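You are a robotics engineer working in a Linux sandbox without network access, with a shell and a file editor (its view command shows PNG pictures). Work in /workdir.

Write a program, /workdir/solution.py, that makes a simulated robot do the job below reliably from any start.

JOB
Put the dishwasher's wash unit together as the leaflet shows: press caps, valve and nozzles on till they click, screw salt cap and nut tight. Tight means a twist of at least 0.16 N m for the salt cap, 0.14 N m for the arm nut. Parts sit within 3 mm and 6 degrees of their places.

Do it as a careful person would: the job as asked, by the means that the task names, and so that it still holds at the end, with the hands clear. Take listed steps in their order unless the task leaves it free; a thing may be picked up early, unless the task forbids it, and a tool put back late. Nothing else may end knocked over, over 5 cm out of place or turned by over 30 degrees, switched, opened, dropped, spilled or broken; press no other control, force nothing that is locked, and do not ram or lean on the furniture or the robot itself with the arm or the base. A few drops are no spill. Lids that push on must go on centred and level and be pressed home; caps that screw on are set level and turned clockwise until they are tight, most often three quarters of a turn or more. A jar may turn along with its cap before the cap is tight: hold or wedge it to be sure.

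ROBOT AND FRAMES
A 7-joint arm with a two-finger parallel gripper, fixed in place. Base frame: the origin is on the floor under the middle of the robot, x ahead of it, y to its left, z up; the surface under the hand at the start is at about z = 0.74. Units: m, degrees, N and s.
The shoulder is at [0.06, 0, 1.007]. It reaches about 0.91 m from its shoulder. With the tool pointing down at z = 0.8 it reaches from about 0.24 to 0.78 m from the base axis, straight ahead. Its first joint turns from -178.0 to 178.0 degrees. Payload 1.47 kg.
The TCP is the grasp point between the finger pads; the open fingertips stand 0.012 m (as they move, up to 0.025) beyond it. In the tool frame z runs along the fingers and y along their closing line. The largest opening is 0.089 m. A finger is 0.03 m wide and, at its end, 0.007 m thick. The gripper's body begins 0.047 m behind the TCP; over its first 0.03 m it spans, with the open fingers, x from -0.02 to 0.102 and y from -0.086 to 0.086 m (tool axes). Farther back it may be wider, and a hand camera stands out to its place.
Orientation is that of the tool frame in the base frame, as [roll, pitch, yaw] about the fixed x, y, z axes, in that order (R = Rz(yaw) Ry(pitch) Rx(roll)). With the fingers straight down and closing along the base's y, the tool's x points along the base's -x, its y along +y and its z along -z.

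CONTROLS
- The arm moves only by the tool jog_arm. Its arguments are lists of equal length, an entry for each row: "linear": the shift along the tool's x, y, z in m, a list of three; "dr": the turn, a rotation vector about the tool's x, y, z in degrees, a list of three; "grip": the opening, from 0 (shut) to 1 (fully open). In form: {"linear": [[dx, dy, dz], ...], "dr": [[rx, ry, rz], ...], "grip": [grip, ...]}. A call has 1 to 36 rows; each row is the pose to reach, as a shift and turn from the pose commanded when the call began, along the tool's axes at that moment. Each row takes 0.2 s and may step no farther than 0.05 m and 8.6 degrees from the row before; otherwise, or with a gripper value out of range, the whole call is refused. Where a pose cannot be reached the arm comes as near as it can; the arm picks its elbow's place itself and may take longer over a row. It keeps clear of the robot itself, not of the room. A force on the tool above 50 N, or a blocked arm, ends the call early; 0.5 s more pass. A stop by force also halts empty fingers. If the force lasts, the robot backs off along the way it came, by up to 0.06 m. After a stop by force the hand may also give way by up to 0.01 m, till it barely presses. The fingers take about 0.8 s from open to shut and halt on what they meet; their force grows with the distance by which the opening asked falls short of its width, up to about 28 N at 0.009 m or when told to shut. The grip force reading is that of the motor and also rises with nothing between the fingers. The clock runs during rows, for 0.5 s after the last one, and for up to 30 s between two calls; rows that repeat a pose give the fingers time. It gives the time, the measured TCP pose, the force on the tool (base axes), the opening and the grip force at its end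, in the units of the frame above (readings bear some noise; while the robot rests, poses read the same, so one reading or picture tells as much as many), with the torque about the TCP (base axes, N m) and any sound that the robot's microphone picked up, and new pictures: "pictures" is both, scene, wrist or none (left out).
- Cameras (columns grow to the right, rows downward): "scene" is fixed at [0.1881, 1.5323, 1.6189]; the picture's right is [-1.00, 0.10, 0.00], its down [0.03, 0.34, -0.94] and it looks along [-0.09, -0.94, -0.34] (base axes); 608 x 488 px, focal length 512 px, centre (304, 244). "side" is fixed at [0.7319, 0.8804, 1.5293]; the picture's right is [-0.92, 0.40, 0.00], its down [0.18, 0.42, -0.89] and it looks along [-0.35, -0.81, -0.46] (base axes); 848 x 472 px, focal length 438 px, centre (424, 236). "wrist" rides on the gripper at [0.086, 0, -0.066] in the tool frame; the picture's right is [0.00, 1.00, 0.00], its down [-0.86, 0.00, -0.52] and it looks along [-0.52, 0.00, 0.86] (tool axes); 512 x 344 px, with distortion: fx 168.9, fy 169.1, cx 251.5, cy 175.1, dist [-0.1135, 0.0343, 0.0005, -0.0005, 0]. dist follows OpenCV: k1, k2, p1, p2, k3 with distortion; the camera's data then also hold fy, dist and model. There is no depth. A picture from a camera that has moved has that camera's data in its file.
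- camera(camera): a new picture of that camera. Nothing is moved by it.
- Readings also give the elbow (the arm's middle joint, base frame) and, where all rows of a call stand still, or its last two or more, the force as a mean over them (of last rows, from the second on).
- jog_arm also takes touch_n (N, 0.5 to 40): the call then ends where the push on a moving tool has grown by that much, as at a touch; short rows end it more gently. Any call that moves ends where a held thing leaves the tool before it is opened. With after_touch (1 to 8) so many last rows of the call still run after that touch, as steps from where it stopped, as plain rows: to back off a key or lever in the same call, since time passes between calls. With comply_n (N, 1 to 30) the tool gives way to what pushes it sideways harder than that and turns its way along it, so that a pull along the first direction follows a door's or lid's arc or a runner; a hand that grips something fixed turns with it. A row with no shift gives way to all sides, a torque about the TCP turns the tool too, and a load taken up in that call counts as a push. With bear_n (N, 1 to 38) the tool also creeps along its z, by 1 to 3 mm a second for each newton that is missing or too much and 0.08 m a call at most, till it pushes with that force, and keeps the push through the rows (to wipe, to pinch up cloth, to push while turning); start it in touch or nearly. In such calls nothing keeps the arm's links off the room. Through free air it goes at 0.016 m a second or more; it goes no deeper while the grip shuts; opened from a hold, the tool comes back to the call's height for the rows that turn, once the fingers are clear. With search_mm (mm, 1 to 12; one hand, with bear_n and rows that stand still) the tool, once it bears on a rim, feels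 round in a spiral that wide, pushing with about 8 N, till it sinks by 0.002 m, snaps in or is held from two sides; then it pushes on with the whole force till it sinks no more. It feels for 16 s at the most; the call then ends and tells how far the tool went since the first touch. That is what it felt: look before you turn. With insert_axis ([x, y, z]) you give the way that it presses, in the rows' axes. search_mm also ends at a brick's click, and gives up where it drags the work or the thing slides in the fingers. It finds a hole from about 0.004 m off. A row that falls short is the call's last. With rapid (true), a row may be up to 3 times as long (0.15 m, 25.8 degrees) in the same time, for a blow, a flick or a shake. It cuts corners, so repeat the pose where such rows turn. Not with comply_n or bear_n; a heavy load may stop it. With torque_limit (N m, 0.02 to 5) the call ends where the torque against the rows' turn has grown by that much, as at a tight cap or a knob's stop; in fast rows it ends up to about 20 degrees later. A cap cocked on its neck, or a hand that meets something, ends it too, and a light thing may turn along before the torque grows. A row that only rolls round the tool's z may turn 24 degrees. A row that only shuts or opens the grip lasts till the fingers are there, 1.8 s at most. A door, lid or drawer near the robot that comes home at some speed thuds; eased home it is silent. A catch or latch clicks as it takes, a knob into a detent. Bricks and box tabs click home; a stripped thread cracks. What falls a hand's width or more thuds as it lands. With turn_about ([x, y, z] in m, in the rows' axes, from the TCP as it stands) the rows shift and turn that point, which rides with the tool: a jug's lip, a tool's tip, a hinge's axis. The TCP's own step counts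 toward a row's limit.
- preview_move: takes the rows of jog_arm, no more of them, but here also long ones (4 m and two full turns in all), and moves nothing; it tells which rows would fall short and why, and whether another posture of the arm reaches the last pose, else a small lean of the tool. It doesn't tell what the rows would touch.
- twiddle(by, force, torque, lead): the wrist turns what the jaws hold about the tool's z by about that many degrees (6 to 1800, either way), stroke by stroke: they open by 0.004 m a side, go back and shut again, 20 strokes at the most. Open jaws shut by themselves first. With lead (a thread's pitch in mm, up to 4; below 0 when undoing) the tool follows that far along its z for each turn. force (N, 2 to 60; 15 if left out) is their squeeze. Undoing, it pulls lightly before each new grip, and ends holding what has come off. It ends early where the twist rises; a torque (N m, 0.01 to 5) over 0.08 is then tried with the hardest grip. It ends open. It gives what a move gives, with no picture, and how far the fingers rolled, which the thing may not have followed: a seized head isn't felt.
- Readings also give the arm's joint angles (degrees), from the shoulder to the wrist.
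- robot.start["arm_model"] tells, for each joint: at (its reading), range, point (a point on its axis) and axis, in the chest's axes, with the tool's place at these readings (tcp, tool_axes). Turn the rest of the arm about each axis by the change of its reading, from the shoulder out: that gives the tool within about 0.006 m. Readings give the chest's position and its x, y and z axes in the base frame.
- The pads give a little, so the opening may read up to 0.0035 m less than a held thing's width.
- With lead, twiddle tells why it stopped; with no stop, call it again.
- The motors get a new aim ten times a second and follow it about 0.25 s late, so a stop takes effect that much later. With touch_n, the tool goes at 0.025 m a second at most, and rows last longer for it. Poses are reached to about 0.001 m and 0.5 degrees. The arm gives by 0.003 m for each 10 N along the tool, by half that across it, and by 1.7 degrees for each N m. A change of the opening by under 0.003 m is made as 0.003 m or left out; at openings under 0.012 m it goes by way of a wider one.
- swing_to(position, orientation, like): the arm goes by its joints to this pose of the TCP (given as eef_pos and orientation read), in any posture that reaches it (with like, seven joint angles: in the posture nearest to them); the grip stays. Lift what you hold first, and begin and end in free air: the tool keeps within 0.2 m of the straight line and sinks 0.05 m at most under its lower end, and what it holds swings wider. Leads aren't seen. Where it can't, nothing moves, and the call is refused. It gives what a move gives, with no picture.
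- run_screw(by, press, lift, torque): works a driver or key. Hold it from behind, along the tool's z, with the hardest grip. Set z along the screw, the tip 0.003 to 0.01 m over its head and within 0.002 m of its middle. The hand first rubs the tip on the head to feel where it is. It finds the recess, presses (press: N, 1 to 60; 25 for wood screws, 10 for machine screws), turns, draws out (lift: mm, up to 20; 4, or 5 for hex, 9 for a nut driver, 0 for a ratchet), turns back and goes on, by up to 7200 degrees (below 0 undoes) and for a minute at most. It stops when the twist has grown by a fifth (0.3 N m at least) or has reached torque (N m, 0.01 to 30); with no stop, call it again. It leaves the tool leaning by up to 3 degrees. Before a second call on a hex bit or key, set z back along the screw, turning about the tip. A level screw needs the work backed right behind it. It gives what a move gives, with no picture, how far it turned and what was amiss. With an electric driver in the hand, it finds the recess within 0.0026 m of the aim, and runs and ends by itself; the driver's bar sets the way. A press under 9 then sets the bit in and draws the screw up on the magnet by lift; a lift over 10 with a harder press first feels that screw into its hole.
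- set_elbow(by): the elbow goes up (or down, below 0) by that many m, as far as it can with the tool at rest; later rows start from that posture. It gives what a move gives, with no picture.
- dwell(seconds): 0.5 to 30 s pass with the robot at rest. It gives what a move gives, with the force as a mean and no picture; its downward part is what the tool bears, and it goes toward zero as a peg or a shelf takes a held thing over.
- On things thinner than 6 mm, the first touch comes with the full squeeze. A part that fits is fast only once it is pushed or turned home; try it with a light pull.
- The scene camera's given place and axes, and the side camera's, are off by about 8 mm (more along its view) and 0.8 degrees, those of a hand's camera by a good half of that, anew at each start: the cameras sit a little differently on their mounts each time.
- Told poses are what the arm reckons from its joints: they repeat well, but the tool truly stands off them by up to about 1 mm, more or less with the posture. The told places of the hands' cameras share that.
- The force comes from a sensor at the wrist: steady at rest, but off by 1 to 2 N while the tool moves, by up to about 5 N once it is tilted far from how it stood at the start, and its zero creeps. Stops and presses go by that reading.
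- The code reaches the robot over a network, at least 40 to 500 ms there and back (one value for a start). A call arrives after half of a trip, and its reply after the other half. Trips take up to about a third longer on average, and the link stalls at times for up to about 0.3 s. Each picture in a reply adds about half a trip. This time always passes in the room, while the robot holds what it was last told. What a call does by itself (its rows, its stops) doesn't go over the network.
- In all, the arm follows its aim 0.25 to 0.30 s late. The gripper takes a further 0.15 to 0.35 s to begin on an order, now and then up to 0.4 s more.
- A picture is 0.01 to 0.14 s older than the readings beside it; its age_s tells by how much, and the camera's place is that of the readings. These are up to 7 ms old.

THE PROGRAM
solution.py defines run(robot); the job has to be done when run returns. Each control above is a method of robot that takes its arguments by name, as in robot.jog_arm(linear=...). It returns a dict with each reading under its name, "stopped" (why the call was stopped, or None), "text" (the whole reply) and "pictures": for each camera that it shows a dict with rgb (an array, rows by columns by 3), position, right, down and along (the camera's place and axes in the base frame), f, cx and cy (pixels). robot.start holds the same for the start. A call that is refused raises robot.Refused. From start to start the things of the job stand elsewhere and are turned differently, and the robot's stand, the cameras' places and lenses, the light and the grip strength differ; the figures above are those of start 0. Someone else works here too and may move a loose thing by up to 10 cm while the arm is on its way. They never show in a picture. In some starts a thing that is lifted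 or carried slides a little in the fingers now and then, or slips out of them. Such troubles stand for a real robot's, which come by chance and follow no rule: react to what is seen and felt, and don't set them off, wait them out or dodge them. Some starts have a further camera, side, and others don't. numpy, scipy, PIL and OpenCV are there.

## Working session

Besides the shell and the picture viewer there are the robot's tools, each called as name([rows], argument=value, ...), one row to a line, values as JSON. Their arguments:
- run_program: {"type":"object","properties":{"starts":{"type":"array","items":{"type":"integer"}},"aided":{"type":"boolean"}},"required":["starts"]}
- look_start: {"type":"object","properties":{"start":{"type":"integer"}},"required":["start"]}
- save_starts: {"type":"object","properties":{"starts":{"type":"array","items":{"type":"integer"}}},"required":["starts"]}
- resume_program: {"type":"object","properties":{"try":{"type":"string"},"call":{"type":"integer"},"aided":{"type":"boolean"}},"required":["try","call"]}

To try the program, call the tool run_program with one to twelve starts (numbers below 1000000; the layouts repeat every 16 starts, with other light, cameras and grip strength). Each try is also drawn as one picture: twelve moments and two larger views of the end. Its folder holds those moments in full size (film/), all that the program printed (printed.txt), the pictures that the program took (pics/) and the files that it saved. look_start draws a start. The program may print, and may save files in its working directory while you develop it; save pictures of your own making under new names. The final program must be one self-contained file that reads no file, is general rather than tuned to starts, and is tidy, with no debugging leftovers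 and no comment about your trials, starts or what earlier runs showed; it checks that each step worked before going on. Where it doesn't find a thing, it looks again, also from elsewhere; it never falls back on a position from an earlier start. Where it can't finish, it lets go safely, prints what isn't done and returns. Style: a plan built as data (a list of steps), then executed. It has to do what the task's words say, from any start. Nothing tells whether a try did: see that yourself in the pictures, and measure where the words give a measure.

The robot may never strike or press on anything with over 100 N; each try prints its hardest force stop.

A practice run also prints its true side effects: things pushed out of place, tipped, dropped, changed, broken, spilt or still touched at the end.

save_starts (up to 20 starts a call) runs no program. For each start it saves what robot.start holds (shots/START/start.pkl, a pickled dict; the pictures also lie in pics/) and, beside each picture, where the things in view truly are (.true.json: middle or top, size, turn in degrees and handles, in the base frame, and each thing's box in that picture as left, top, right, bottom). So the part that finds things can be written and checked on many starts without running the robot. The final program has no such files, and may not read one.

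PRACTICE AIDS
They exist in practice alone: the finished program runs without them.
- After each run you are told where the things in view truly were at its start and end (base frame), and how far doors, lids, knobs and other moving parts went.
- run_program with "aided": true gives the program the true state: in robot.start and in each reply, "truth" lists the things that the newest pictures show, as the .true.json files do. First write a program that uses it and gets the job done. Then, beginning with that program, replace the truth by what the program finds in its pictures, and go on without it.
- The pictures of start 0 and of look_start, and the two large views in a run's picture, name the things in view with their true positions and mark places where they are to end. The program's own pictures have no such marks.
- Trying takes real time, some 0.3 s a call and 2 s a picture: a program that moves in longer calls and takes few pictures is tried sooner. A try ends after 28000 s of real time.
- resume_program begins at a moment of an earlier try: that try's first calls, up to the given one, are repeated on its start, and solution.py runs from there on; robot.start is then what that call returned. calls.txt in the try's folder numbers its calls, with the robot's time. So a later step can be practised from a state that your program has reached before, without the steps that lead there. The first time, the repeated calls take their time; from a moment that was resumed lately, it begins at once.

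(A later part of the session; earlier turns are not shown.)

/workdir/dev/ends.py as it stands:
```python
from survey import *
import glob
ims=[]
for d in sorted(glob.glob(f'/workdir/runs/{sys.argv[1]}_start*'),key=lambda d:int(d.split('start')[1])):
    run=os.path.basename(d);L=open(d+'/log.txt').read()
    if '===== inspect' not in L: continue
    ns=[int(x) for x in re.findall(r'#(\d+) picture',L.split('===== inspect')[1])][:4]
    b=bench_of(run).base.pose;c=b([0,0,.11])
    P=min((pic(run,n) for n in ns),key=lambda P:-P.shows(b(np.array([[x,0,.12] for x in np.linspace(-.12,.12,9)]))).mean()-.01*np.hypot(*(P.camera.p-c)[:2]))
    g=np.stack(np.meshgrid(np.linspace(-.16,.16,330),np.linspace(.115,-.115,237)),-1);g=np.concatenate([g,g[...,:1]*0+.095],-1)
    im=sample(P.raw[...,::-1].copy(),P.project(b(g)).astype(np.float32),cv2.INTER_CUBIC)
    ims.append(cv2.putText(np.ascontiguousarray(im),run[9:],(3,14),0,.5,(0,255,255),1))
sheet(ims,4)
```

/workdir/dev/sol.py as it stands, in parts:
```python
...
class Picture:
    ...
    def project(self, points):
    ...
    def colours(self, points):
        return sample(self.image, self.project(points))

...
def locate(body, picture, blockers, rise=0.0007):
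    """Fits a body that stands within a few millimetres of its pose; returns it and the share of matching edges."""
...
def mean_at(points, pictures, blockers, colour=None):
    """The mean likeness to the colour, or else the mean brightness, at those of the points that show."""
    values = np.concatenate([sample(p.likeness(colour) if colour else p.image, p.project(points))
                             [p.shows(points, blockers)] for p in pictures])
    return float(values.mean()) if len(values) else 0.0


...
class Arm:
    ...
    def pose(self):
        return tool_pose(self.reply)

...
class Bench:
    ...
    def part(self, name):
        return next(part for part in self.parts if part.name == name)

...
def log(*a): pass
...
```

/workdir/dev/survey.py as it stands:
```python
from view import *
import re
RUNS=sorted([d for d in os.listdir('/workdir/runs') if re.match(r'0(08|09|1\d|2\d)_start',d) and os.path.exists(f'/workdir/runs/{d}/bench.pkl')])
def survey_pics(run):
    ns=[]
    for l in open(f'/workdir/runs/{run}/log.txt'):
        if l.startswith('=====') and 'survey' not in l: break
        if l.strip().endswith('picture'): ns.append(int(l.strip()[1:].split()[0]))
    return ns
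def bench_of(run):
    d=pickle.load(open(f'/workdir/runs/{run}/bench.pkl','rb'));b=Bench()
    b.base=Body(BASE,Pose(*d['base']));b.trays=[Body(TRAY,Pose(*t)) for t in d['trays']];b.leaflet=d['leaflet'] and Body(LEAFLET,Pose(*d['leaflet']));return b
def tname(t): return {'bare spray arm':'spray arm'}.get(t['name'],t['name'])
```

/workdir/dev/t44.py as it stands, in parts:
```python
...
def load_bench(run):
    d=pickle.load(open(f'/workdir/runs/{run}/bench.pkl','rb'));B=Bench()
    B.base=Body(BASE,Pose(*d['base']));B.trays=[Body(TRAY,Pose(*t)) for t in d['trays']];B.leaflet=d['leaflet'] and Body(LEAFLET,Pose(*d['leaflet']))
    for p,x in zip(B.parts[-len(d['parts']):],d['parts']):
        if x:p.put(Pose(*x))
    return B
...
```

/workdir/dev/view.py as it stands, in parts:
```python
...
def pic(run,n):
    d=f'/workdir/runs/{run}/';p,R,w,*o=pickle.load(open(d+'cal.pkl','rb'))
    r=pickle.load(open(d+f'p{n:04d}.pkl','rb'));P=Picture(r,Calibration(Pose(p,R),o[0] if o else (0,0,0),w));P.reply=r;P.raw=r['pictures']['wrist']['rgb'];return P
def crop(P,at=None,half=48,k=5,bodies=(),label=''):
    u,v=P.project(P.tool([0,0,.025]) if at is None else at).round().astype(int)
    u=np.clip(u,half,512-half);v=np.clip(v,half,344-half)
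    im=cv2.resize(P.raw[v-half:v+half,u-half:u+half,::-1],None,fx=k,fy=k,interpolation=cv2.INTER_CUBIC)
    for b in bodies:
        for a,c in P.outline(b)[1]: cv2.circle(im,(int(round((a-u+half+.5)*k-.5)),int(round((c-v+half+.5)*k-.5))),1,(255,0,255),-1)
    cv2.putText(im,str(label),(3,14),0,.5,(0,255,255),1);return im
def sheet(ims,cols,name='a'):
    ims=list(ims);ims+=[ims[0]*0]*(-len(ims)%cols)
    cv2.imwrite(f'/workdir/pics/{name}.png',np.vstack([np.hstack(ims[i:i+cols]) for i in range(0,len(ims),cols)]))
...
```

run_program(starts=[80,81,83,85,86,87,88,89,90,91,92,94])

```text
start 80: the program ran to its end; ended at 1304 s after 610 calls; force stops 0; side effects: none; picture: runs/018_start80/film.png
truly, at the start (base frame, m): wash unit base middle [0.498, -0.148, 0.8], turned 92.0 degrees; fine filter middle [0.33, 0.218, 0.76], turned -82.0 degrees; coarse filter middle [0.341, 0.133, 0.767], turned -82.0 degrees; sump sieve middle [0.531, 0.22, 0.755], turned -82.0 degrees; drain rotor middle [0.423, 0.236, 0.756], turned -82.0 degrees; float middle [0.435, 0.078, 0.754], turned -82.0 degrees; salt strainer middle [0.662, -0.522, 0.753], turned 114.0 degrees; feed tower middle [0.511, -0.464, 0.765], turned 85.0 degrees; bearing ring middle [0.47, -0.535, 0.749], turned -90.0 degrees; bare spray arm middle [0.445, -0.385, 0.755], turned 0.0 degrees; drain cover middle [0.434, 0.156, 0.759], turned -82.0 degrees; check valve middle [0.361, 0.065, 0.757], turned -82.0 degrees; float cap middle [0.518, 0.097, 0.751], turned -82.0 degrees; salt cap middle [0.545, -0.54, 0.759], turned -90.0 degrees; arm nut middle [0.41, -0.54, 0.753], turned -90.0 degrees; nozzle middle [0.399, -0.476, 0.753], turned 31.0 degrees
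truly, at the end (base frame, m): wash unit base middle [0.498, -0.148, 0.8], turned 92.0 degrees; fine filter middle [0.56, -0.233, 0.796], turned -138.0 degrees; coarse filter middle [0.561, -0.234, 0.806], turned -132.0 degrees; sump sieve middle [0.558, -0.073, 0.791], turned -88.0 degrees; drain rotor middle [0.459, -0.243, 0.792], turned -146.0 degrees; float middle [0.447, -0.12, 0.79], turned 9.0 degrees; salt strainer middle [0.453, -0.054, 0.793], turned 146.0 degrees; feed tower middle [0.508, -0.148, 0.801], turned 115.0 degrees; bearing ring middle [0.508, -0.148, 0.827], turned -53.0 degrees; bare spray arm middle [0.509, -0.147, 0.843], turned -88.0 degrees; drain cover middle [0.459, -0.243, 0.796], turned -136.0 degrees; check valve middle [0.449, -0.182, 0.793], turned 166.0 degrees; float cap middle [0.447, -0.12, 0.814], turned -112.0 degrees; salt cap middle [0.453, -0.053, 0.797], turned -75.0 degrees; arm nut middle [0.508, -0.148, 0.858], turned 106.0 degrees; nozzle middle [0.513, -0.256, 0.857], turned 172.0 degrees
The wash unit is put together.

start 81: the program ran to its end; ended at 1294 s after 637 calls; force stops 0; side effects: none; picture: runs/018_start81/film.png
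truly, at the start (base frame, m): wash unit base middle [0.366, 0.468, 0.8], turned -128.0 degrees; fine filter middle [-0.018, 0.661, 0.76], turned -39.0 degrees; coarse filter middle [0.048, 0.607, 0.767], turned -39.0 degrees; sump sieve middle [0.128, 0.8, 0.755], turned -39.0 degrees; drain rotor middle [0.038, 0.737, 0.756], turned -39.0 degrees; float middle [0.155, 0.63, 0.754], turned -39.0 degrees; salt strainer middle [0.749, 0.317, 0.753], turned 162.0 degrees; feed tower middle [0.556, 0.413, 0.761], turned 27.0 degrees; bearing ring middle [0.64, 0.166, 0.749], turned -45.0 degrees; bare spray arm middle [0.516, 0.255, 0.755], turned 45.0 degrees; drain cover middle [0.1, 0.687, 0.759], turned -39.0 degrees; check valve middle [0.109, 0.57, 0.757], turned -39.0 degrees; float cap middle [0.202, 0.701, 0.751], turned -39.0 degrees; salt cap middle [0.685, 0.24, 0.759], turned 66.0 degrees; arm nut middle [0.601, 0.12, 0.753], turned -45.0 degrees; nozzle middle [0.585, 0.17, 0.753], turned -152.0 degrees
truly, at the end (base frame, m): wash unit base middle [0.366, 0.468, 0.8], turned -128.0 degrees; fine filter middle [0.372, 0.575, 0.796], turned -74.0 degrees; coarse filter middle [0.373, 0.575, 0.806], turned -69.0 degrees; sump sieve middle [0.273, 0.45, 0.791], turned -128.0 degrees; drain rotor middle [0.457, 0.517, 0.792], turned -79.0 degrees; float middle [0.386, 0.415, 0.79], turned -129.0 degrees; salt strainer middle [0.34, 0.367, 0.793], turned -170.0 degrees; feed tower middle [0.358, 0.475, 0.801], turned 45.0 degrees; bearing ring middle [0.358, 0.475, 0.827], turned -3.0 degrees; bare spray arm middle [0.358, 0.475, 0.843], turned 52.0 degrees; drain cover middle [0.457, 0.516, 0.796], turned -73.0 degrees; check valve middle [0.425,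 0.463, 0.793], turned -73.0 degrees; float cap middle [0.387, 0.414, 0.814], turned 39.0 degrees; salt cap middle [0.339, 0.367, 0.797], turned 79.0 degrees; arm nut middle [0.358, 0.475, 0.858], turned 165.0 degrees; nozzle middle [0.424, 0.56, 0.857], turned 39.0 degrees
The wash unit is put together.

start 83: the program ran to its end; ended at 1538 s after 688 calls; force stops 0; side effects: none; picture: runs/018_start83/film.png
truly, at the start (base frame, m): wash unit base middle [0.395, 0.393, 0.8], turned 116.0 degrees; fine filter middle [0.078, 0.622, 0.76], turned -45.0 degrees; coarse filter middle [0.138, 0.562, 0.767], turned -45.0 degrees; sump sieve middle [0.237, 0.746, 0.755], turned -45.0 degrees; drain rotor middle [0.141, 0.693, 0.756], turned -45.0 degrees; float middle [0.246, 0.574, 0.754], turned -45.0 degrees; salt strainer middle [0.786, 0.352, 0.753], turned 111.0 degrees; feed tower middle [0.658, 0.226, 0.765], turned -45.0 degrees; bearing ring middle [0.711, 0.166, 0.749], turned -45.0 degrees; bare spray arm middle [0.587, 0.255, 0.755], turned 45.0 degrees; drain cover middle [0.198, 0.636, 0.759], turned -45.0 degrees; check valve middle [0.194, 0.52, 0.757], turned -45.0 degrees; float cap middle [0.3, 0.64, 0.751], turned -45.0 degrees; salt cap middle [0.767, 0.216, 0.759], turned -45.0 degrees; arm nut middle [0.672, 0.12, 0.753], turned -45.0 degrees; nozzle middle [0.626, 0.191, 0.753], turned 123.0 degrees
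truly, at the end (base frame, m): wash unit base middle [0.395, 0.393, 0.8], turned 116.0 degrees; fine filter middle [0.488, 0.341, 0.796], turned -95.0 degrees; coarse filter middle [0.488, 0.34, 0.806], turned -96.0 degrees; sump sieve middle [0.419, 0.484, 0.791], turned -64.0 degrees; drain rotor middle [0.4, 0.291, 0.792], turned -103.0 degrees; float middle [0.338, 0.398, 0.79], turned 13.0 degrees; salt strainer middle [0.316, 0.461, 0.793], turned -169.0 degrees; feed tower middle [0.404, 0.397, 0.801], turned -17.0 degrees; bare spray arm middle [0.405, 0.397, 0.843], turned 116.0 degrees; drain cover middle [0.4, 0.29, 0.796], turned -113.0 degrees; check valve middle [0.365, 0.342, 0.793], turned 168.0 degrees; float cap middle [0.337, 0.398, 0.814], turned -59.0 degrees; salt cap middle [0.315, 0.46, 0.797], turned -17.0 degrees; arm nut middle [0.404, 0.398, 0.858], turned 153.0 degrees; nozzle middle [0.452, 0.3, 0.857], turned -139.0 degrees; nozzle middle [0.424, 0.357, 0.857], turned 57.0 degrees
The wash unit is put together.

start 85: the program ran to its end; ended at 1169 s after 560 calls; force stops 0; side effects: none; picture: runs/018_start85/film.png
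truly, at the start (base frame, m): wash unit base middle [0.419, 0.288, 0.8], turned 139.0 degrees; fine filter middle [0.081, 0.487, 0.76], turned -41.0 degrees; coarse filter middle [0.145, 0.431, 0.767], turned -41.0 degrees; sump sieve middle [0.231, 0.621, 0.755], turned -41.0 degrees; drain rotor middle [0.14, 0.562, 0.756], turned -41.0 degrees; float middle [0.252, 0.45, 0.754], turned -41.0 degrees; salt strainer middle [0.789, 0.22, 0.753], turned -31.0 degrees; feed tower middle [0.648, 0.259, 0.761], turned 27.0 degrees; bearing ring middle [0.54, 0.154, 0.745], turned 41.0 degrees; bare spray arm middle [0.587, 0.113, 0.755], turned 45.0 degrees; drain cover middle [0.2, 0.509, 0.759], turned -41.0 degrees; check valve middle [0.205, 0.392, 0.757], turned -41.0 degrees; float cap middle [0.302, 0.52, 0.751], turned -41.0 degrees; salt cap middle [0.712, 0.12, 0.759], turned -155.0 degrees; arm nut middle [0.655, -0.017, 0.753], turned 160.0 degrees; nozzle middle [0.641, 0.035, 0.753], turned -23.0 degrees
truly, at the end (base frame, m): wash unit base middle [0.419, 0.288, 0.8], turned 139.0 degrees; fine filter middle [0.524, 0.275, 0.796], turned -97.0 degrees; coarse filter middle [0.524, 0.276, 0.806], turned -89.0 degrees; sump sieve middle [0.406, 0.382, 0.791], turned -41.0 degrees; drain rotor middle [0.462, 0.195, 0.792], turned -97.0 degrees; float middle [0.364, 0.27, 0.79], turned 39.0 degrees; salt strainer middle [0.32, 0.319, 0.793], turned 3.0 degrees; feed tower middle [0.426, 0.295, 0.801], turned 43.0 degrees; bare spray arm middle [0.426, 0.295, 0.843], turned -41.0 degrees; drain cover middle [0.463, 0.195, 0.796], turned -93.0 degrees; check valve middle [0.411, 0.229, 0.793], turned -152.0 degrees; float cap middle [0.364, 0.27,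 0.814], turned -64.0 degrees; salt cap middle [0.319, 0.319, 0.797], turned -134.0 degrees; arm nut middle [0.426, 0.295, 0.858], turned -1.0 degrees; nozzle middle [0.508, 0.225, 0.857], turned 122.0 degrees; nozzle middle [0.368, 0.345, 0.857], turned -89.0 degrees
The wash unit is put together.

start 86: the program ran to its end; ended at 1260 s after 605 calls; force stops 0; side effects: none; picture: runs/018_start86/film.png
truly, at the start (base frame, m): wash unit base middle [0.433, 0.425, 0.8], turned -159.0 degrees; fine filter middle [0.088, 0.617, 0.76], turned -38.0 degrees; coarse filter middle [0.156, 0.566, 0.767], turned -38.0 degrees; sump sieve middle [0.23, 0.761, 0.755], turned -38.0 degrees; drain rotor middle [0.142, 0.696, 0.756], turned -38.0 degrees; float middle [0.261, 0.591, 0.754], turned -38.0 degrees; salt strainer middle [0.714, 0.283, 0.757], turned -112.0 degrees; feed tower middle [0.658, 0.226, 0.765], turned -45.0 degrees; bearing ring middle [0.711, 0.166, 0.749], turned -45.0 degrees; bare spray arm middle [0.587, 0.255, 0.755], turned 45.0 degrees; drain cover middle [0.206, 0.647, 0.759], turned -38.0 degrees; check valve middle [0.217, 0.531, 0.757], turned -38.0 degrees; float cap middle [0.307, 0.664, 0.751], turned -38.0 degrees; salt cap middle [0.817, 0.332, 0.755], turned -101.0 degrees; arm nut middle [0.672, 0.12, 0.753], turned -45.0 degrees; nozzle middle [0.613, 0.206, 0.753], turned 60.0 degrees
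truly, at the end (base frame, m): wash unit base middle [0.433, 0.425, 0.8], turned -159.0 degrees; fine filter middle [0.493, 0.513, 0.796], turned -75.0 degrees; coarse filter middle [0.494, 0.513, 0.806], turned -68.0 degrees; sump sieve middle [0.344, 0.457, 0.791], turned 21.0 degrees; drain rotor middle [0.536, 0.42, 0.792], turned -79.0 degrees; float middle [0.423, 0.367, 0.79], turned -122.0 degrees; salt strainer middle [0.359, 0.351, 0.793], turned -86.0 degrees; feed tower middle [0.43, 0.434, 0.801], turned -16.0 degrees; bare spray arm middle [0.429, 0.434, 0.843], turned 21.0 degrees; drain cover middle [0.536, 0.42, 0.796], turned -74.0 degrees; check valve middle [0.481, 0.39, 0.793], turned -97.0 degrees; float cap middle [0.423, 0.367, 0.814], turned -61.0 degrees; salt cap middle [0.359, 0.351, 0.797], turned -82.0 degrees; arm nut middle [0.429, 0.434, 0.858], turned 149.0 degrees; nozzle middle [0.388, 0.419, 0.857], turned -43.0 degrees; nozzle middle [0.47, 0.45, 0.857], turned -53.0 degrees
The wash unit is put together.

start 87: the program ran to its end; ended at 1472 s after 711 calls; force stops 0; side effects: none; picture: runs/018_start87/film.png
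truly, at the start (base frame, m): wash unit base middle [0.481, 0.409, 0.8], turned -108.0 degrees; fine filter middle [0.117, 0.578, 0.76], turned -41.0 degrees; coarse filter middle [0.181, 0.522, 0.767], turned -41.0 degrees; sump sieve middle [0.267, 0.712, 0.755], turned -41.0 degrees; drain rotor middle [0.175, 0.653, 0.756], turned -41.0 degrees; float middle [0.288, 0.542, 0.754], turned -41.0 degrees; salt strainer middle [0.852, 0.295, 0.753], turned 78.0 degrees; feed tower middle [0.754, 0.243, 0.765], turned 136.0 degrees; bearing ring middle [0.717, 0.142, 0.749], turned -44.0 degrees; bare spray arm middle [0.622, 0.219, 0.755], turned 45.0 degrees; drain cover middle [0.236, 0.6, 0.759], turned -41.0 degrees; check valve middle [0.24, 0.484, 0.757], turned -41.0 degrees; float cap middle [0.338, 0.611, 0.751], turned -41.0 degrees; salt cap middle [0.803, 0.18, 0.759], turned -45.0 degrees; arm nut middle [0.707, 0.085, 0.753], turned -45.0 degrees; nozzle middle [0.59, 0.081, 0.753], turned -45.0 degrees
truly, at the end (base frame, m): wash unit base middle [0.481, 0.409, 0.8], turned -108.0 degrees; fine filter middle [0.45, 0.511, 0.796], turned -73.0 degrees; coarse filter middle [0.451, 0.511, 0.806], turned -65.0 degrees; sump sieve middle [0.4, 0.36, 0.791], turned 72.0 degrees; drain rotor middle [0.549, 0.486, 0.792], turned -76.0 degrees; float middle [0.519, 0.366, 0.79], turned -97.0 degrees; salt strainer middle [0.491, 0.305, 0.793], turned 92.0 degrees; feed tower middle [0.471, 0.413, 0.801], turned 168.0 degrees; bearing ring middle [0.471, 0.413, 0.827], turned -12.0 degrees; bare spray arm middle [0.472, 0.412, 0.843], turned 72.0 degrees; drain cover middle [0.55, 0.486, 0.796], turned -74.0 degrees; check valve middle [0.538, 0.424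, 0.793], turned -68.0 degrees; float cap middle [0.519, 0.365, 0.814], turned -67.0 degrees; salt cap middle [0.491, 0.305, 0.797], turned -60.0 degrees; arm nut middle [0.471, 0.412, 0.858], turned 155.0 degrees; nozzle middle [0.485, 0.454, 0.857], turned 155.0 degrees
The wash unit is put together.

start 88: the program ran to its end; ended at 1124 s after 572 calls; force stops 0; side effects: none; picture: runs/018_start88/film.png
truly, at the start (base frame, m): wash unit base middle [0.398, 0.301, 0.8], turned 44.0 degrees; fine filter middle [0.129, 0.502, 0.76], turned -41.0 degrees; coarse filter middle [0.194, 0.447, 0.767], turned -41.0 degrees; sump sieve middle [0.278, 0.638, 0.755], turned -41.0 degrees; drain rotor middle [0.187, 0.577, 0.756], turned -41.0 degrees; float middle [0.301, 0.467, 0.754], turned -41.0 degrees; salt strainer middle [0.753, 0.166, 0.757], turned -45.0 degrees; feed tower middle [0.82, 0.206, 0.761], turned -115.0 degrees; bare spray arm middle [0.622, 0.149, 0.755], turned 45.0 degrees; drain cover middle [0.248, 0.525, 0.759], turned -41.0 degrees; check valve middle [0.254, 0.409, 0.757], turned -41.0 degrees; float cap middle [0.35, 0.537, 0.751], turned -41.0 degrees; salt cap middle [0.803, 0.11, 0.759], turned -45.0 degrees; arm nut middle [0.707, 0.014, 0.753], turned -45.0 degrees; nozzle middle [0.645, 0.016, 0.753], turned -45.0 degrees; nozzle middle [0.59, 0.011, 0.753], turned -45.0 degrees
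truly, at the end (base frame, m): wash unit base middle [0.398, 0.301, 0.8], turned 44.0 degrees; fine filter middle [0.376, 0.197, 0.796], turned -136.0 degrees; coarse filter middle [0.376, 0.198, 0.806], turned -82.0 degrees; sump sieve middle [0.493, 0.306, 0.791], turned -136.0 degrees; drain rotor middle [0.301, 0.267, 0.792], turned -70.0 degrees; float middle [0.386, 0.358, 0.79], turned -56.0 degrees; salt strainer middle [0.439, 0.397, 0.793], turned -12.0 degrees; feed tower middle [0.405, 0.294, 0.801], turned -89.0 degrees; bare spray arm middle [0.405, 0.294, 0.843], turned 44.0 degrees; drain cover middle [0.301, 0.267, 0.796], turned -18.0 degrees; check valve middle [0.34, 0.315, 0.793], turned 3.0 degrees; float cap middle [0.385, 0.358, 0.814], turned -56.0 degrees; salt cap middle [0.439, 0.398, 0.797], turned -10.0 degrees; arm nut middle [0.405, 0.294, 0.858], turned 151.0 degrees; nozzle middle [0.327, 0.219, 0.857], turned 42.0 degrees; nozzle middle [0.459, 0.346, 0.857], turned 63.0 degrees
The wash unit is put together.

start 89: the program ran to its end; ended at 1631 s after 821 calls; force stops 0; side effects: none; picture: runs/018_start89/film.png
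truly, at the start (base frame, m): wash unit base middle [0.467, 0.497, 0.8], turned 47.0 degrees; fine filter middle [0.025, 0.662, 0.76], turned -36.0 degrees; coarse filter middle [0.095, 0.612, 0.767], turned -36.0 degrees; sump sieve middle [0.162, 0.81, 0.755], turned -36.0 degrees; drain rotor middle [0.077, 0.742, 0.756], turned -36.0 degrees; float middle [0.199, 0.642, 0.754], turned -36.0 degrees; salt strainer middle [0.697, 0.303, 0.757], turned 20.0 degrees; feed tower middle [0.58, 0.405, 0.761], turned 56.0 degrees; bearing ring middle [0.675, 0.202, 0.749], turned -45.0 degrees; bare spray arm middle [0.551, 0.29, 0.755], turned 45.0 degrees; drain cover middle [0.142, 0.695, 0.759], turned -36.0 degrees; check valve middle [0.157, 0.58, 0.757], turned -36.0 degrees; salt cap middle [0.629, 0.262, 0.759], turned -102.0 degrees; arm nut middle [0.636, 0.156, 0.753], turned -45.0 degrees; nozzle middle [0.565, 0.18, 0.753], turned 41.0 degrees; nozzle middle [0.612, 0.188, 0.753], turned 46.0 degrees
truly, at the end (base frame, m): wash unit base middle [0.467, 0.497, 0.8], turned 47.0 degrees; fine filter middle [0.45, 0.391, 0.796], turned -125.0 degrees; coarse filter middle [0.45, 0.393, 0.806], turned -78.0 degrees; sump sieve middle [0.561, 0.508, 0.791], turned -133.0 degrees; drain rotor middle [0.372, 0.457, 0.792], turned -69.0 degrees; float middle [0.451, 0.553, 0.79], turned -58.0 degrees; salt strainer middle [0.502, 0.596, 0.793], turned 47.0 degrees; feed tower middle [0.474, 0.49, 0.801], turned 68.0 degrees; bearing ring middle [0.474, 0.49, 0.827], turned -12.0 degrees; bare spray arm middle [0.474, 0.49, 0.843], turned 47.0 degrees; drain cover middle [0.372, 0.457, 0.796], turned -33.0 degrees; check valve middle [0.408, 0.508, 0.793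], turned 0.0 degrees; salt cap middle [0.502, 0.596, 0.797], turned 148.0 degrees; arm nut middle [0.474, 0.49, 0.858], turned 178.0 degrees; nozzle middle [0.4, 0.411, 0.857], turned 70.0 degrees; nozzle middle [0.444, 0.458, 0.857], turned 65.0 degrees
The wash unit is put together.

start 90: the program ran to its end; ended at 1151 s after 539 calls; force stops 0; side effects: none; picture: runs/018_start90/film.png
truly, at the start (base frame, m): wash unit base middle [0.455, 0.397, 0.8], turned 30.0 degrees; fine filter middle [0.07, 0.542, 0.76], turned -36.0 degrees; coarse filter middle [0.138, 0.492, 0.767], turned -36.0 degrees; sump sieve middle [0.208, 0.688, 0.755], turned -36.0 degrees; drain rotor middle [0.122, 0.622, 0.756], turned -36.0 degrees; float middle [0.243, 0.52, 0.754], turned -36.0 degrees; salt strainer middle [0.681, 0.206, 0.757], turned -126.0 degrees; feed tower middle [0.658, 0.156, 0.765], turned -45.0 degrees; bearing ring middle [0.711, 0.096, 0.749], turned -45.0 degrees; bare spray arm middle [0.587, 0.184, 0.755], turned 45.0 degrees; drain cover middle [0.186, 0.574, 0.759], turned -36.0 degrees; check valve middle [0.201, 0.458, 0.757], turned -36.0 degrees; salt cap middle [0.75, 0.146, 0.759], turned 62.0 degrees; arm nut middle [0.672, 0.05, 0.753], turned -45.0 degrees; nozzle middle [0.612, 0.139, 0.753], turned -176.0 degrees; nozzle middle [0.576, 0.089, 0.753], turned -45.0 degrees
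truly, at the end (base frame, m): wash unit base middle [0.455, 0.396, 0.8], turned 30.0 degrees; fine filter middle [0.408, 0.301, 0.796], turned -144.0 degrees; coarse filter middle [0.408, 0.302, 0.806], turned -76.0 degrees; sump sieve middle [0.547, 0.379, 0.791], turned -150.0 degrees; drain rotor middle [0.352, 0.386, 0.792], turned -53.0 degrees; float middle [0.456, 0.455, 0.79], turned -57.0 degrees; salt strainer middle [0.517, 0.481, 0.793], turned -98.0 degrees; feed tower middle [0.459, 0.388, 0.801], turned -16.0 degrees; bearing ring middle [0.46, 0.387, 0.827], turned -10.0 degrees; bare spray arm middle [0.459, 0.388, 0.843], turned 30.0 degrees; drain cover middle [0.352, 0.386, 0.796], turned -46.0 degrees; check valve middle [0.402, 0.424, 0.793], turned -12.0 degrees; float cap middle [0.456, 0.455, 0.814], turned -56.0 degrees; salt cap middle [0.517, 0.481, 0.797], turned 77.0 degrees; arm nut middle [0.46, 0.388, 0.858], turned 152.0 degrees; nozzle middle [0.366, 0.334, 0.857], turned -158.0 degrees
The wash unit is put together.

start 91: the program ran to its end; ended at 1143 s after 587 calls; force stops 0; side effects: none; picture: runs/018_start91/film.png
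truly, at the start (base frame, m): wash unit base middle [0.422, 0.444, 0.8], turned 38.0 degrees; fine filter middle [0.102, 0.611, 0.76], turned -47.0 degrees; coarse filter middle [0.161, 0.549, 0.767], turned -47.0 degrees; sump sieve middle [0.266, 0.729, 0.755], turned -47.0 degrees; drain rotor middle [0.168, 0.679, 0.756], turned -47.0 degrees; float middle [0.269, 0.557, 0.754], turned -47.0 degrees; salt strainer middle [0.78, 0.347, 0.753], turned -132.0 degrees; feed tower middle [0.677, 0.26, 0.765], turned -141.0 degrees; bearing ring middle [0.711, 0.166, 0.749], turned -45.0 degrees; bare spray arm middle [0.587, 0.255, 0.755], turned 45.0 degrees; drain cover middle [0.223, 0.621, 0.759], turned -47.0 degrees; check valve middle [0.216, 0.504, 0.757], turned -47.0 degrees; float cap middle [0.326, 0.621, 0.751], turned -47.0 degrees; salt cap middle [0.767, 0.216, 0.759], turned -45.0 degrees; arm nut middle [0.672, 0.12, 0.753], turned -45.0 degrees; nozzle middle [0.598, 0.12, 0.753], turned 112.0 degrees
truly, at the end (base frame, m): wash unit base middle [0.422, 0.444, 0.8], turned 38.0 degrees; fine filter middle [0.39, 0.343, 0.796], turned -146.0 degrees; coarse filter middle [0.39, 0.343, 0.806], turned -80.0 degrees; sump sieve middle [0.517, 0.44, 0.791], turned -142.0 degrees; drain rotor middle [0.322, 0.419, 0.792], turned -55.0 degrees; float middle [0.415, 0.502, 0.79], turned -61.0 degrees; salt strainer middle [0.472, 0.537, 0.793], turned -106.0 degrees; feed tower middle [0.428, 0.436, 0.801], turned -122.0 degrees; bare spray arm middle [0.427, 0.436, 0.843], turned 38.0 degrees; drain cover middle [0.322, 0.419, 0.796], turned -34.0 degrees; check valve middle [0.366, 0.464, 0.793], turned -18.0 degrees; float cap middle [0.415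, 0.502, 0.814], turned -58.0 degrees; salt cap middle [0.471, 0.536, 0.797], turned -15.0 degrees; arm nut middle [0.428, 0.436, 0.858], turned 157.0 degrees; nozzle middle [0.342, 0.369, 0.857], turned 141.0 degrees; nozzle middle [0.462, 0.463, 0.857], turned 151.0 degrees
The wash unit is put together.

start 92: the program ran to its end; ended at 1384 s after 678 calls; force stops 0; side effects: none; picture: runs/018_start92/film.png
truly, at the start (base frame, m): wash unit base middle [0.453, 0.303, 0.8], turned -116.0 degrees; fine filter middle [0.059, 0.48, 0.76], turned -37.0 degrees; coarse filter middle [0.126, 0.429, 0.767], turned -37.0 degrees; sump sieve middle [0.2, 0.624, 0.755], turned -37.0 degrees; drain rotor middle [0.113, 0.559, 0.756], turned -37.0 degrees; float middle [0.232, 0.455, 0.754], turned -37.0 degrees; salt strainer middle [0.707, 0.161, 0.757], turned -159.0 degrees; feed tower middle [0.743, 0.073, 0.765], turned -160.0 degrees; bearing ring middle [0.702, 0.025, 0.749], turned -46.0 degrees; bare spray arm middle [0.58, 0.116, 0.755], turned 44.0 degrees; drain cover middle [0.176, 0.51, 0.759], turned -37.0 degrees; check valve middle [0.188, 0.394, 0.757], turned -37.0 degrees; float cap middle [0.277, 0.527, 0.751], turned -37.0 degrees; salt cap middle [0.838, 0.165, 0.755], turned 167.0 degrees; arm nut middle [0.628, 0.082, 0.753], turned 116.0 degrees; nozzle middle [0.613, 0.038, 0.753], turned -46.0 degrees
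truly, at the end (base frame, m): wash unit base middle [0.453, 0.303, 0.8], turned -116.0 degrees; fine filter middle [0.438, 0.408, 0.796], turned -78.0 degrees; coarse filter middle [0.437, 0.408, 0.806], turned -71.0 degrees; sump sieve middle [0.366, 0.265, 0.791], turned 64.0 degrees; drain rotor middle [0.531, 0.369, 0.792], turned -85.0 degrees; float middle [0.484, 0.254, 0.79], turned -134.0 degrees; feed tower middle [0.444, 0.308, 0.801], turned -127.0 degrees; bare spray arm middle [0.444, 0.307, 0.843], turned 64.0 degrees; drain cover middle [0.532, 0.369, 0.796], turned -77.0 degrees; check valve middle [0.512, 0.31, 0.793], turned -72.0 degrees; float cap middle [0.484, 0.254, 0.814], turned -74.0 degrees; salt cap middle [0.448, 0.198, 0.797], turned 156.0 degrees; arm nut middle [0.444, 0.307, 0.858], turned -58.0 degrees; nozzle middle [0.491, 0.405, 0.857], turned -152.0 degrees; nozzle middle [0.463, 0.347, 0.857], turned -158.0 degrees; nozzle middle [0.477, 0.376, 0.857], turned 31.0 degrees
The wash unit is put together.

start 94: the program ran to its end; ended at 1238 s after 649 calls; force stops 0; side effects: none; picture: runs/018_start94/film.png
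truly, at the start (base frame, m): wash unit base middle [0.378, 0.313, 0.8], turned -44.0 degrees; fine filter middle [0.082, 0.539, 0.76], turned -26.0 degrees; coarse filter middle [0.158, 0.503, 0.767], turned -26.0 degrees; sump sieve middle [0.191, 0.709, 0.755], turned -26.0 degrees; drain rotor middle [0.119, 0.627, 0.756], turned -26.0 degrees; float middle [0.257, 0.55, 0.754], turned -26.0 degrees; salt strainer middle [0.704, 0.22, 0.757], turned 45.0 degrees; feed tower middle [0.672, 0.139, 0.765], turned 28.0 degrees; bearing ring middle [0.711, 0.096, 0.749], turned -45.0 degrees; bare spray arm middle [0.587, 0.184, 0.755], turned 45.0 degrees; drain cover middle [0.191, 0.592, 0.759], turned -26.0 degrees; check valve middle [0.226, 0.481, 0.757], turned -26.0 degrees; float cap middle [0.286, 0.63, 0.751], turned -26.0 degrees; salt cap middle [0.835, 0.24, 0.755], turned -122.0 degrees; arm nut middle [0.672, 0.05, 0.753], turned -45.0 degrees; nozzle middle [0.564, 0.245, 0.749], turned -148.0 degrees
truly, at the end (base frame, m): wash unit base middle [0.378, 0.313, 0.8], turned -44.0 degrees; fine filter middle [0.273, 0.331, 0.796], turned -41.0 degrees; coarse filter middle [0.273, 0.331, 0.806], turned -47.0 degrees; sump sieve middle [0.386, 0.219, 0.791], turned 136.0 degrees; drain rotor middle [0.339, 0.409, 0.792], turned -54.0 degrees; float middle [0.434, 0.328, 0.79], turned -55.0 degrees; salt strainer middle [0.476, 0.277, 0.793], turned 59.0 degrees; feed tower middle [0.37, 0.306, 0.801], turned 60.0 degrees; bare spray arm middle [0.371, 0.306, 0.843], turned -44.0 degrees; drain cover middle [0.339, 0.409, 0.796], turned -48.0 degrees; check valve middle [0.389, 0.371, 0.793], turned -49.0 degrees; float cap middle [0.434, 0.328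, 0.814], turned -56.0 degrees; salt cap middle [0.476, 0.277, 0.797], turned -109.0 degrees; arm nut middle [0.371, 0.306, 0.858], turned 150.0 degrees; nozzle middle [0.449, 0.232, 0.857], turned 30.0 degrees; nozzle middle [0.316, 0.359, 0.857], turned -93.0 degrees
The wash unit is put together.
```

```bash
cd /workdir; cp -r src old/src018; cat > dev/sum.sh <<'E'
for d in runs/$1_*; do echo "$d snaps $(grep -c 'heard:.*snap' $d/log.txt) tight $(grep ' tight' $d/log.txt | awk '{print $2}' | tr '\n' ' ') heard: $(grep -o 'heard:.*' $d/log.txt | grep -v snap | sort | uniq -c | tr '\n' ' ')"; grep 'TROUBLE\|struck\|neighbour\|examined\|nudged\|tray moved\|on seat\|left the tool' $d/log.txt | cut -c1-110; done
E
bash dev/sum.sh 018; python3 dev/ends.py 018
```

```text
runs/018_start80 snaps 9 tight 0.27 0.2  heard: 
   examined 0 -130 1.0
runs/018_start81 snaps 9 tight 0.22 0.23  heard: 
   TROUBLE the sump sieve has slid in the fingers 
   TROUBLE the spray arm has slid in the fingers 
runs/018_start83 snaps 9 tight 0.25 0.22  heard: 
   TROUBLE the orange nozzle has slid in the fingers 
   TROUBLE the orange nozzle has slid in the fingers 
runs/018_start85 snaps 9 tight 0.23 0.23  heard: 
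runs/018_start86 snaps 9 tight 0.25 0.24  heard: 
   examined 0 97 1.0
runs/018_start87 snaps 9 tight 0.23 0.22  heard: 
   TROUBLE the float has slid in the fingers 
   TROUBLE the float has slid in the fingers 
   TROUBLE the sump sieve has slid in the fingers 
   neighbour blue nozzle 0.01
   examined 0 113 1.0
runs/018_start88 snaps 9 tight 0.23 0.23  heard: 
runs/018_start89 snaps 9 tight 0.23 0.21  heard: 
   examined 0 -47 0.79
   examined 0 -61 0.79
   examined 0 -33 0.79
   examined 0 22 0.75
   TROUBLE the feed tower is not where it seemed to be 
   on seat 0.02
   examined 90 141 0.56
   examined 90 -39 0.31
   examined 0 -40 0.74
   neighbour blue nozzle 0.3
   TROUBLE the spray arm has slid in the fingers 
runs/018_start90 snaps 9 tight 0.24 0.22  heard: 
runs/018_start91 snaps 9 tight 0.26 0.23  heard: 
runs/018_start92 snaps 9 tight 0.27 0.22  heard: 
   TROUBLE the float has slid in the fingers 
   TROUBLE the check valve has slid in the fingers 
   TROUBLE the bearing ring has slid in the fingers 
runs/018_start94 snaps 9 tight 0.25 0.22  heard: 
  #247 t483 jog_arm 36  p[187.1, 664.6, 861.8] F[0.2, 0.0, -0.4] Tz-0.02 w0.0/23 j3,7 43,-60 stopped in row 5:
   TROUBLE the part slipped out of the fingers 
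   on seat 0.0
   examined 0 31 0.98
```

View /workdir/pics/a.png

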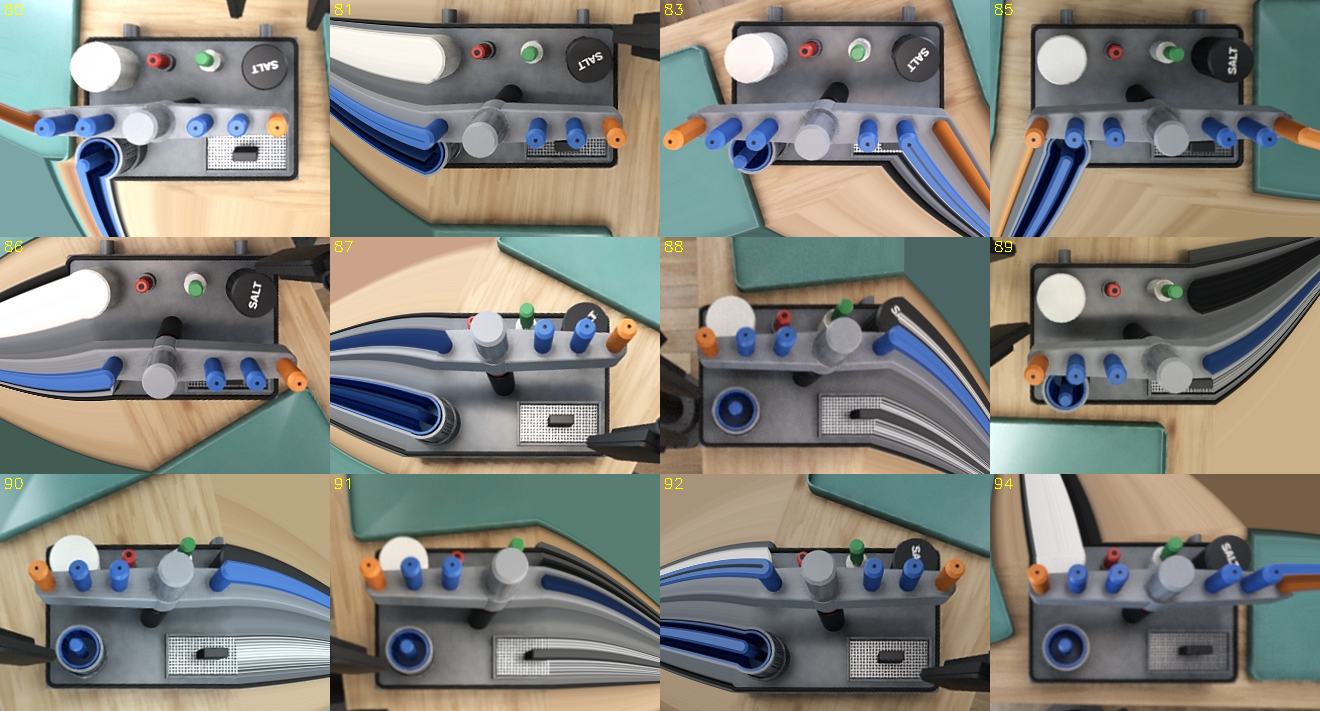

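```bash
cd /workdir && grep -v '^  #' runs/018_start89/log.txt | awk '/===== lay the feed/,/===== lay the bearing/' | cut -c1-170; grep 'record feed' runs/018_start89/log.txt | head -2;  grep -n -B1 'examined' runs/018_start89/log.txt | grep picture | tr '\n' ' '; grep -v '^  #' runs/018_start94/log.txt | grep -B4 -A12 'slipped' | cut -c1-150
```

```text
===== lay the feed tower (0, 0)
   nadir [-0.11 -0.06  0.67] 0.81 0.27
   record feed tower [580.   405.49 740.  ] 0.75 lean 0 {'feed tower': np.float64(0.75)}
   examined 0 -47 0.79
   nadir [0.09 0.27 0.62] 0.7 0.22
   record feed tower [579.82 405.5  740.  ] 0.75 lean 0 {'feed tower': np.float64(0.75)}
   examined 0 -61 0.79
   nadir [-0.11  0.13  0.58] 0.7 0.27
   record feed tower [579.88 405.5  740.  ] 0.76 lean 0 {'feed tower': np.float64(0.76)}
   examined 0 -33 0.79
   nadir [-0.04 -0.05  0.59] 0.75 0.26
   record feed tower [579.86 405.49 740.  ] 0.74 lean 0 {'feed tower': np.float64(0.74)}
   examined 0 22 0.75
   nadir [0.04 0.04 0.91] 0.77 0.29
   record feed tower [579.93 405.46 740.  ] 0.75 lean 0 {'feed tower': np.float64(0.75)}
   TROUBLE the feed tower is not where it seemed to be 
   base [ 0.21  0.26 -0.53] 0.04 1.0 125
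   base [-0.13 -0.26 -0.64] -0.03 0.94 113
   base [ 0.34 -0.03 -0.23] -0.05 1.0 129
   base [ 0.02  0.15 -0.22] -0.01 0.99 142
   on seat 0.02
   record feed tower [372.99 176.78 755.  ] 0.64 lean 90 {'feed tower': np.float64(0.64)}
   examined 90 141 0.56
   examined 90 -39 0.31
   record feed tower [579.81 405.6  740.  ] 0.43 lean 0 {'feed tower': np.float64(0.43)}
   examined 0 -40 0.74
   nadir [-0.22  0.11  0.33] 0.74 0.31
   hover [ 0.69 -0.4  -0.65] 0.68
   in hand [ 0.01  0.31 49.9 ] roll 0 tilt 0
   slid -0.25 0.91 0.91
   base [-0.12 -0.17 -0.49] -0.0 0.97 156
   over [ 0.25 -0.05] 82.1
   down [0.09 0.08] 0.3 F [-0.2  0.   0.3]
   base [-0.01 -0.08 -0.72] 0.01 0.99 101
   check [ 0.75  0.74 -0.  ] 0.0 0.84
===== lay the bearing ring (0, 0)
   record feed tower [579.92 405.28 740.  ] 0.69 lean 0 {'feed tower': np.float64(0.69)}
   record feed tower [580.   405.49 740.  ] 0.75 lean 0 {'feed tower': np.float64(0.75)}
510-  #322 picture 525-  #334 picture 540-  #346 picture 555-  #358 picture 621-  #414 picture 630-  #422 picture 690-  #480 picture    set down [0.44 0.13 0.29] [0.19 0.37 0.65] [61.6, 53.4, 26.3, 75.7, -28.3, 52.3, 30.2]
   nadir [-0.68 -0.63  0.62] 0.99 0.99
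   hover [-0.72  0.17  0.19] 0.9
   in hand [-0.06  0.13 31.5 ] roll 75 tilt 0
   TROUBLE the part slipped out of the fingers 
   base [-0.15 -0.67 -0.14] -0.03 1.0 196
   base [0.06 0.33 0.81] 0.07 0.99 131
   base [-0.04  0.04  0.7 ] -0.08 0.96 137
   base [ 0.12 -0.34 -0.03] 0.03 1.0 213
   on seat 0.0
   record sump sieve [188.48 666.39 744.  ] 0.88 lean 0 {'sump sieve': np.float64(0.88)}
   nadir [-1.1   0.9   0.33] 0.99 0.98
   hover [-0.02  0.1  -0.22] 1.0
   in hand [ 0.05 -0.06 31.6 ] roll 73 tilt 0
   slid 0.0 0.7 0.7
   base [ 0.33 -0.13  0.33] 0.02 1.0 58
   over [-0.07  0.78] 8.2
```

```bash
cd /workdir/dev && cat > t53.py <<'E'
from t44 import *
r='018_start89';B=load_bench(r);part=B.part('feed tower');b=part.body
ims=[]
for n in (310,322,324,480):
    try:P=pic(r,n)
    except: continue
    bb,m=locate(b,P,[B.base]);f=bb.pose(b.shape.face)
    print(n,m,mean_at(f,[P],[],'black'),P.colours(f).mean(0),P.white)
    ims.append(crop(P,part.top,half=50,k=4,bodies=[bb],label=n))
    u,v=P.project(part.top).round().astype(int)
sheet(ims,4)
E
python3 t53.py; cd ..; for p in 'feed tower' 'salt cap'; do echo $p; for f in runs/01[478]_*/log.txt; do grep -v '^  #' $f | awk -v p="the $p" '/=====/{on=index($0,p)} on&&/nadir/{print $(NF-1),$NF}' | head -1; done | sort -k2 -n | head -8 | tr '\n' ';'; done; echo; echo all; cat runs/01[478]_*/log.txt | awk '/=====/{p=$0} /nadir/{if($NF<0.6)print p,$(NF-1),$NF}' | cut -c7- | sort | head -60
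```

```text
310 0.9591836734693877 0.421197772026062 [72.82 71.37 68.55] [1.   1.01 0.99]
322 0.8113207547169812 0.12742672860622406 [84.08 79.88 75.73] [1.   1.01 0.99]
324 0.8113207547169812 0.1019735261797905 [85.39 81.01 76.92] [1.   1.01 0.99]
480 0.7547169811320755 0.047391608357429504 [79.93 75.98 72.11] [1.   1.01 0.99]
feed tower
0.81 0.27;0.85 0.46;0.89 0.55;0.79 0.59;0.87 0.61;0.91 0.63;0.91 0.67;0.92 0.67;salt cap
0.17 0.0;0.74 0.68;0.98 0.71;0.97 0.75;1.0 0.75;1.0 0.76;0.97 0.78;1.0 0.78;
all
lay the feed tower (0, 0) 0.7 0.22
lay the feed tower (0, 0) 0.7 0.27
lay the feed tower (0, 0) 0.74 0.31
lay the feed tower (0, 0) 0.75 0.26
lay the feed tower (0, 0) 0.77 0.29
lay the feed tower (0, 0) 0.79 0.59
lay the feed tower (0, 0) 0.81 0.27
lay the feed tower (0, 0) 0.85 0.46
lay the feed tower (0, 0) 0.89 0.55
lay the fine filter (-88, -50) 0.09 0.05
lay the float (30, 60) 0.0 0.0
lay the float (30, 60) 0.0 0.0
lay the salt strainer (96, 52) 1.0 0.57
lay the spray arm (0, 0) 0.37 0.36
lay the sump sieve (72, -52) 0.0 0.0
press the blue nozzle (77, 0) 0.0 0.0
press the float cap (30, 60) 0.0 0.0
pry B 0.33 0.22
pry B 0.5 0.34
screw the salt cap (96, 52) 0.14 0.06
screw the salt cap (96, 52) 0.17 0.0
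```

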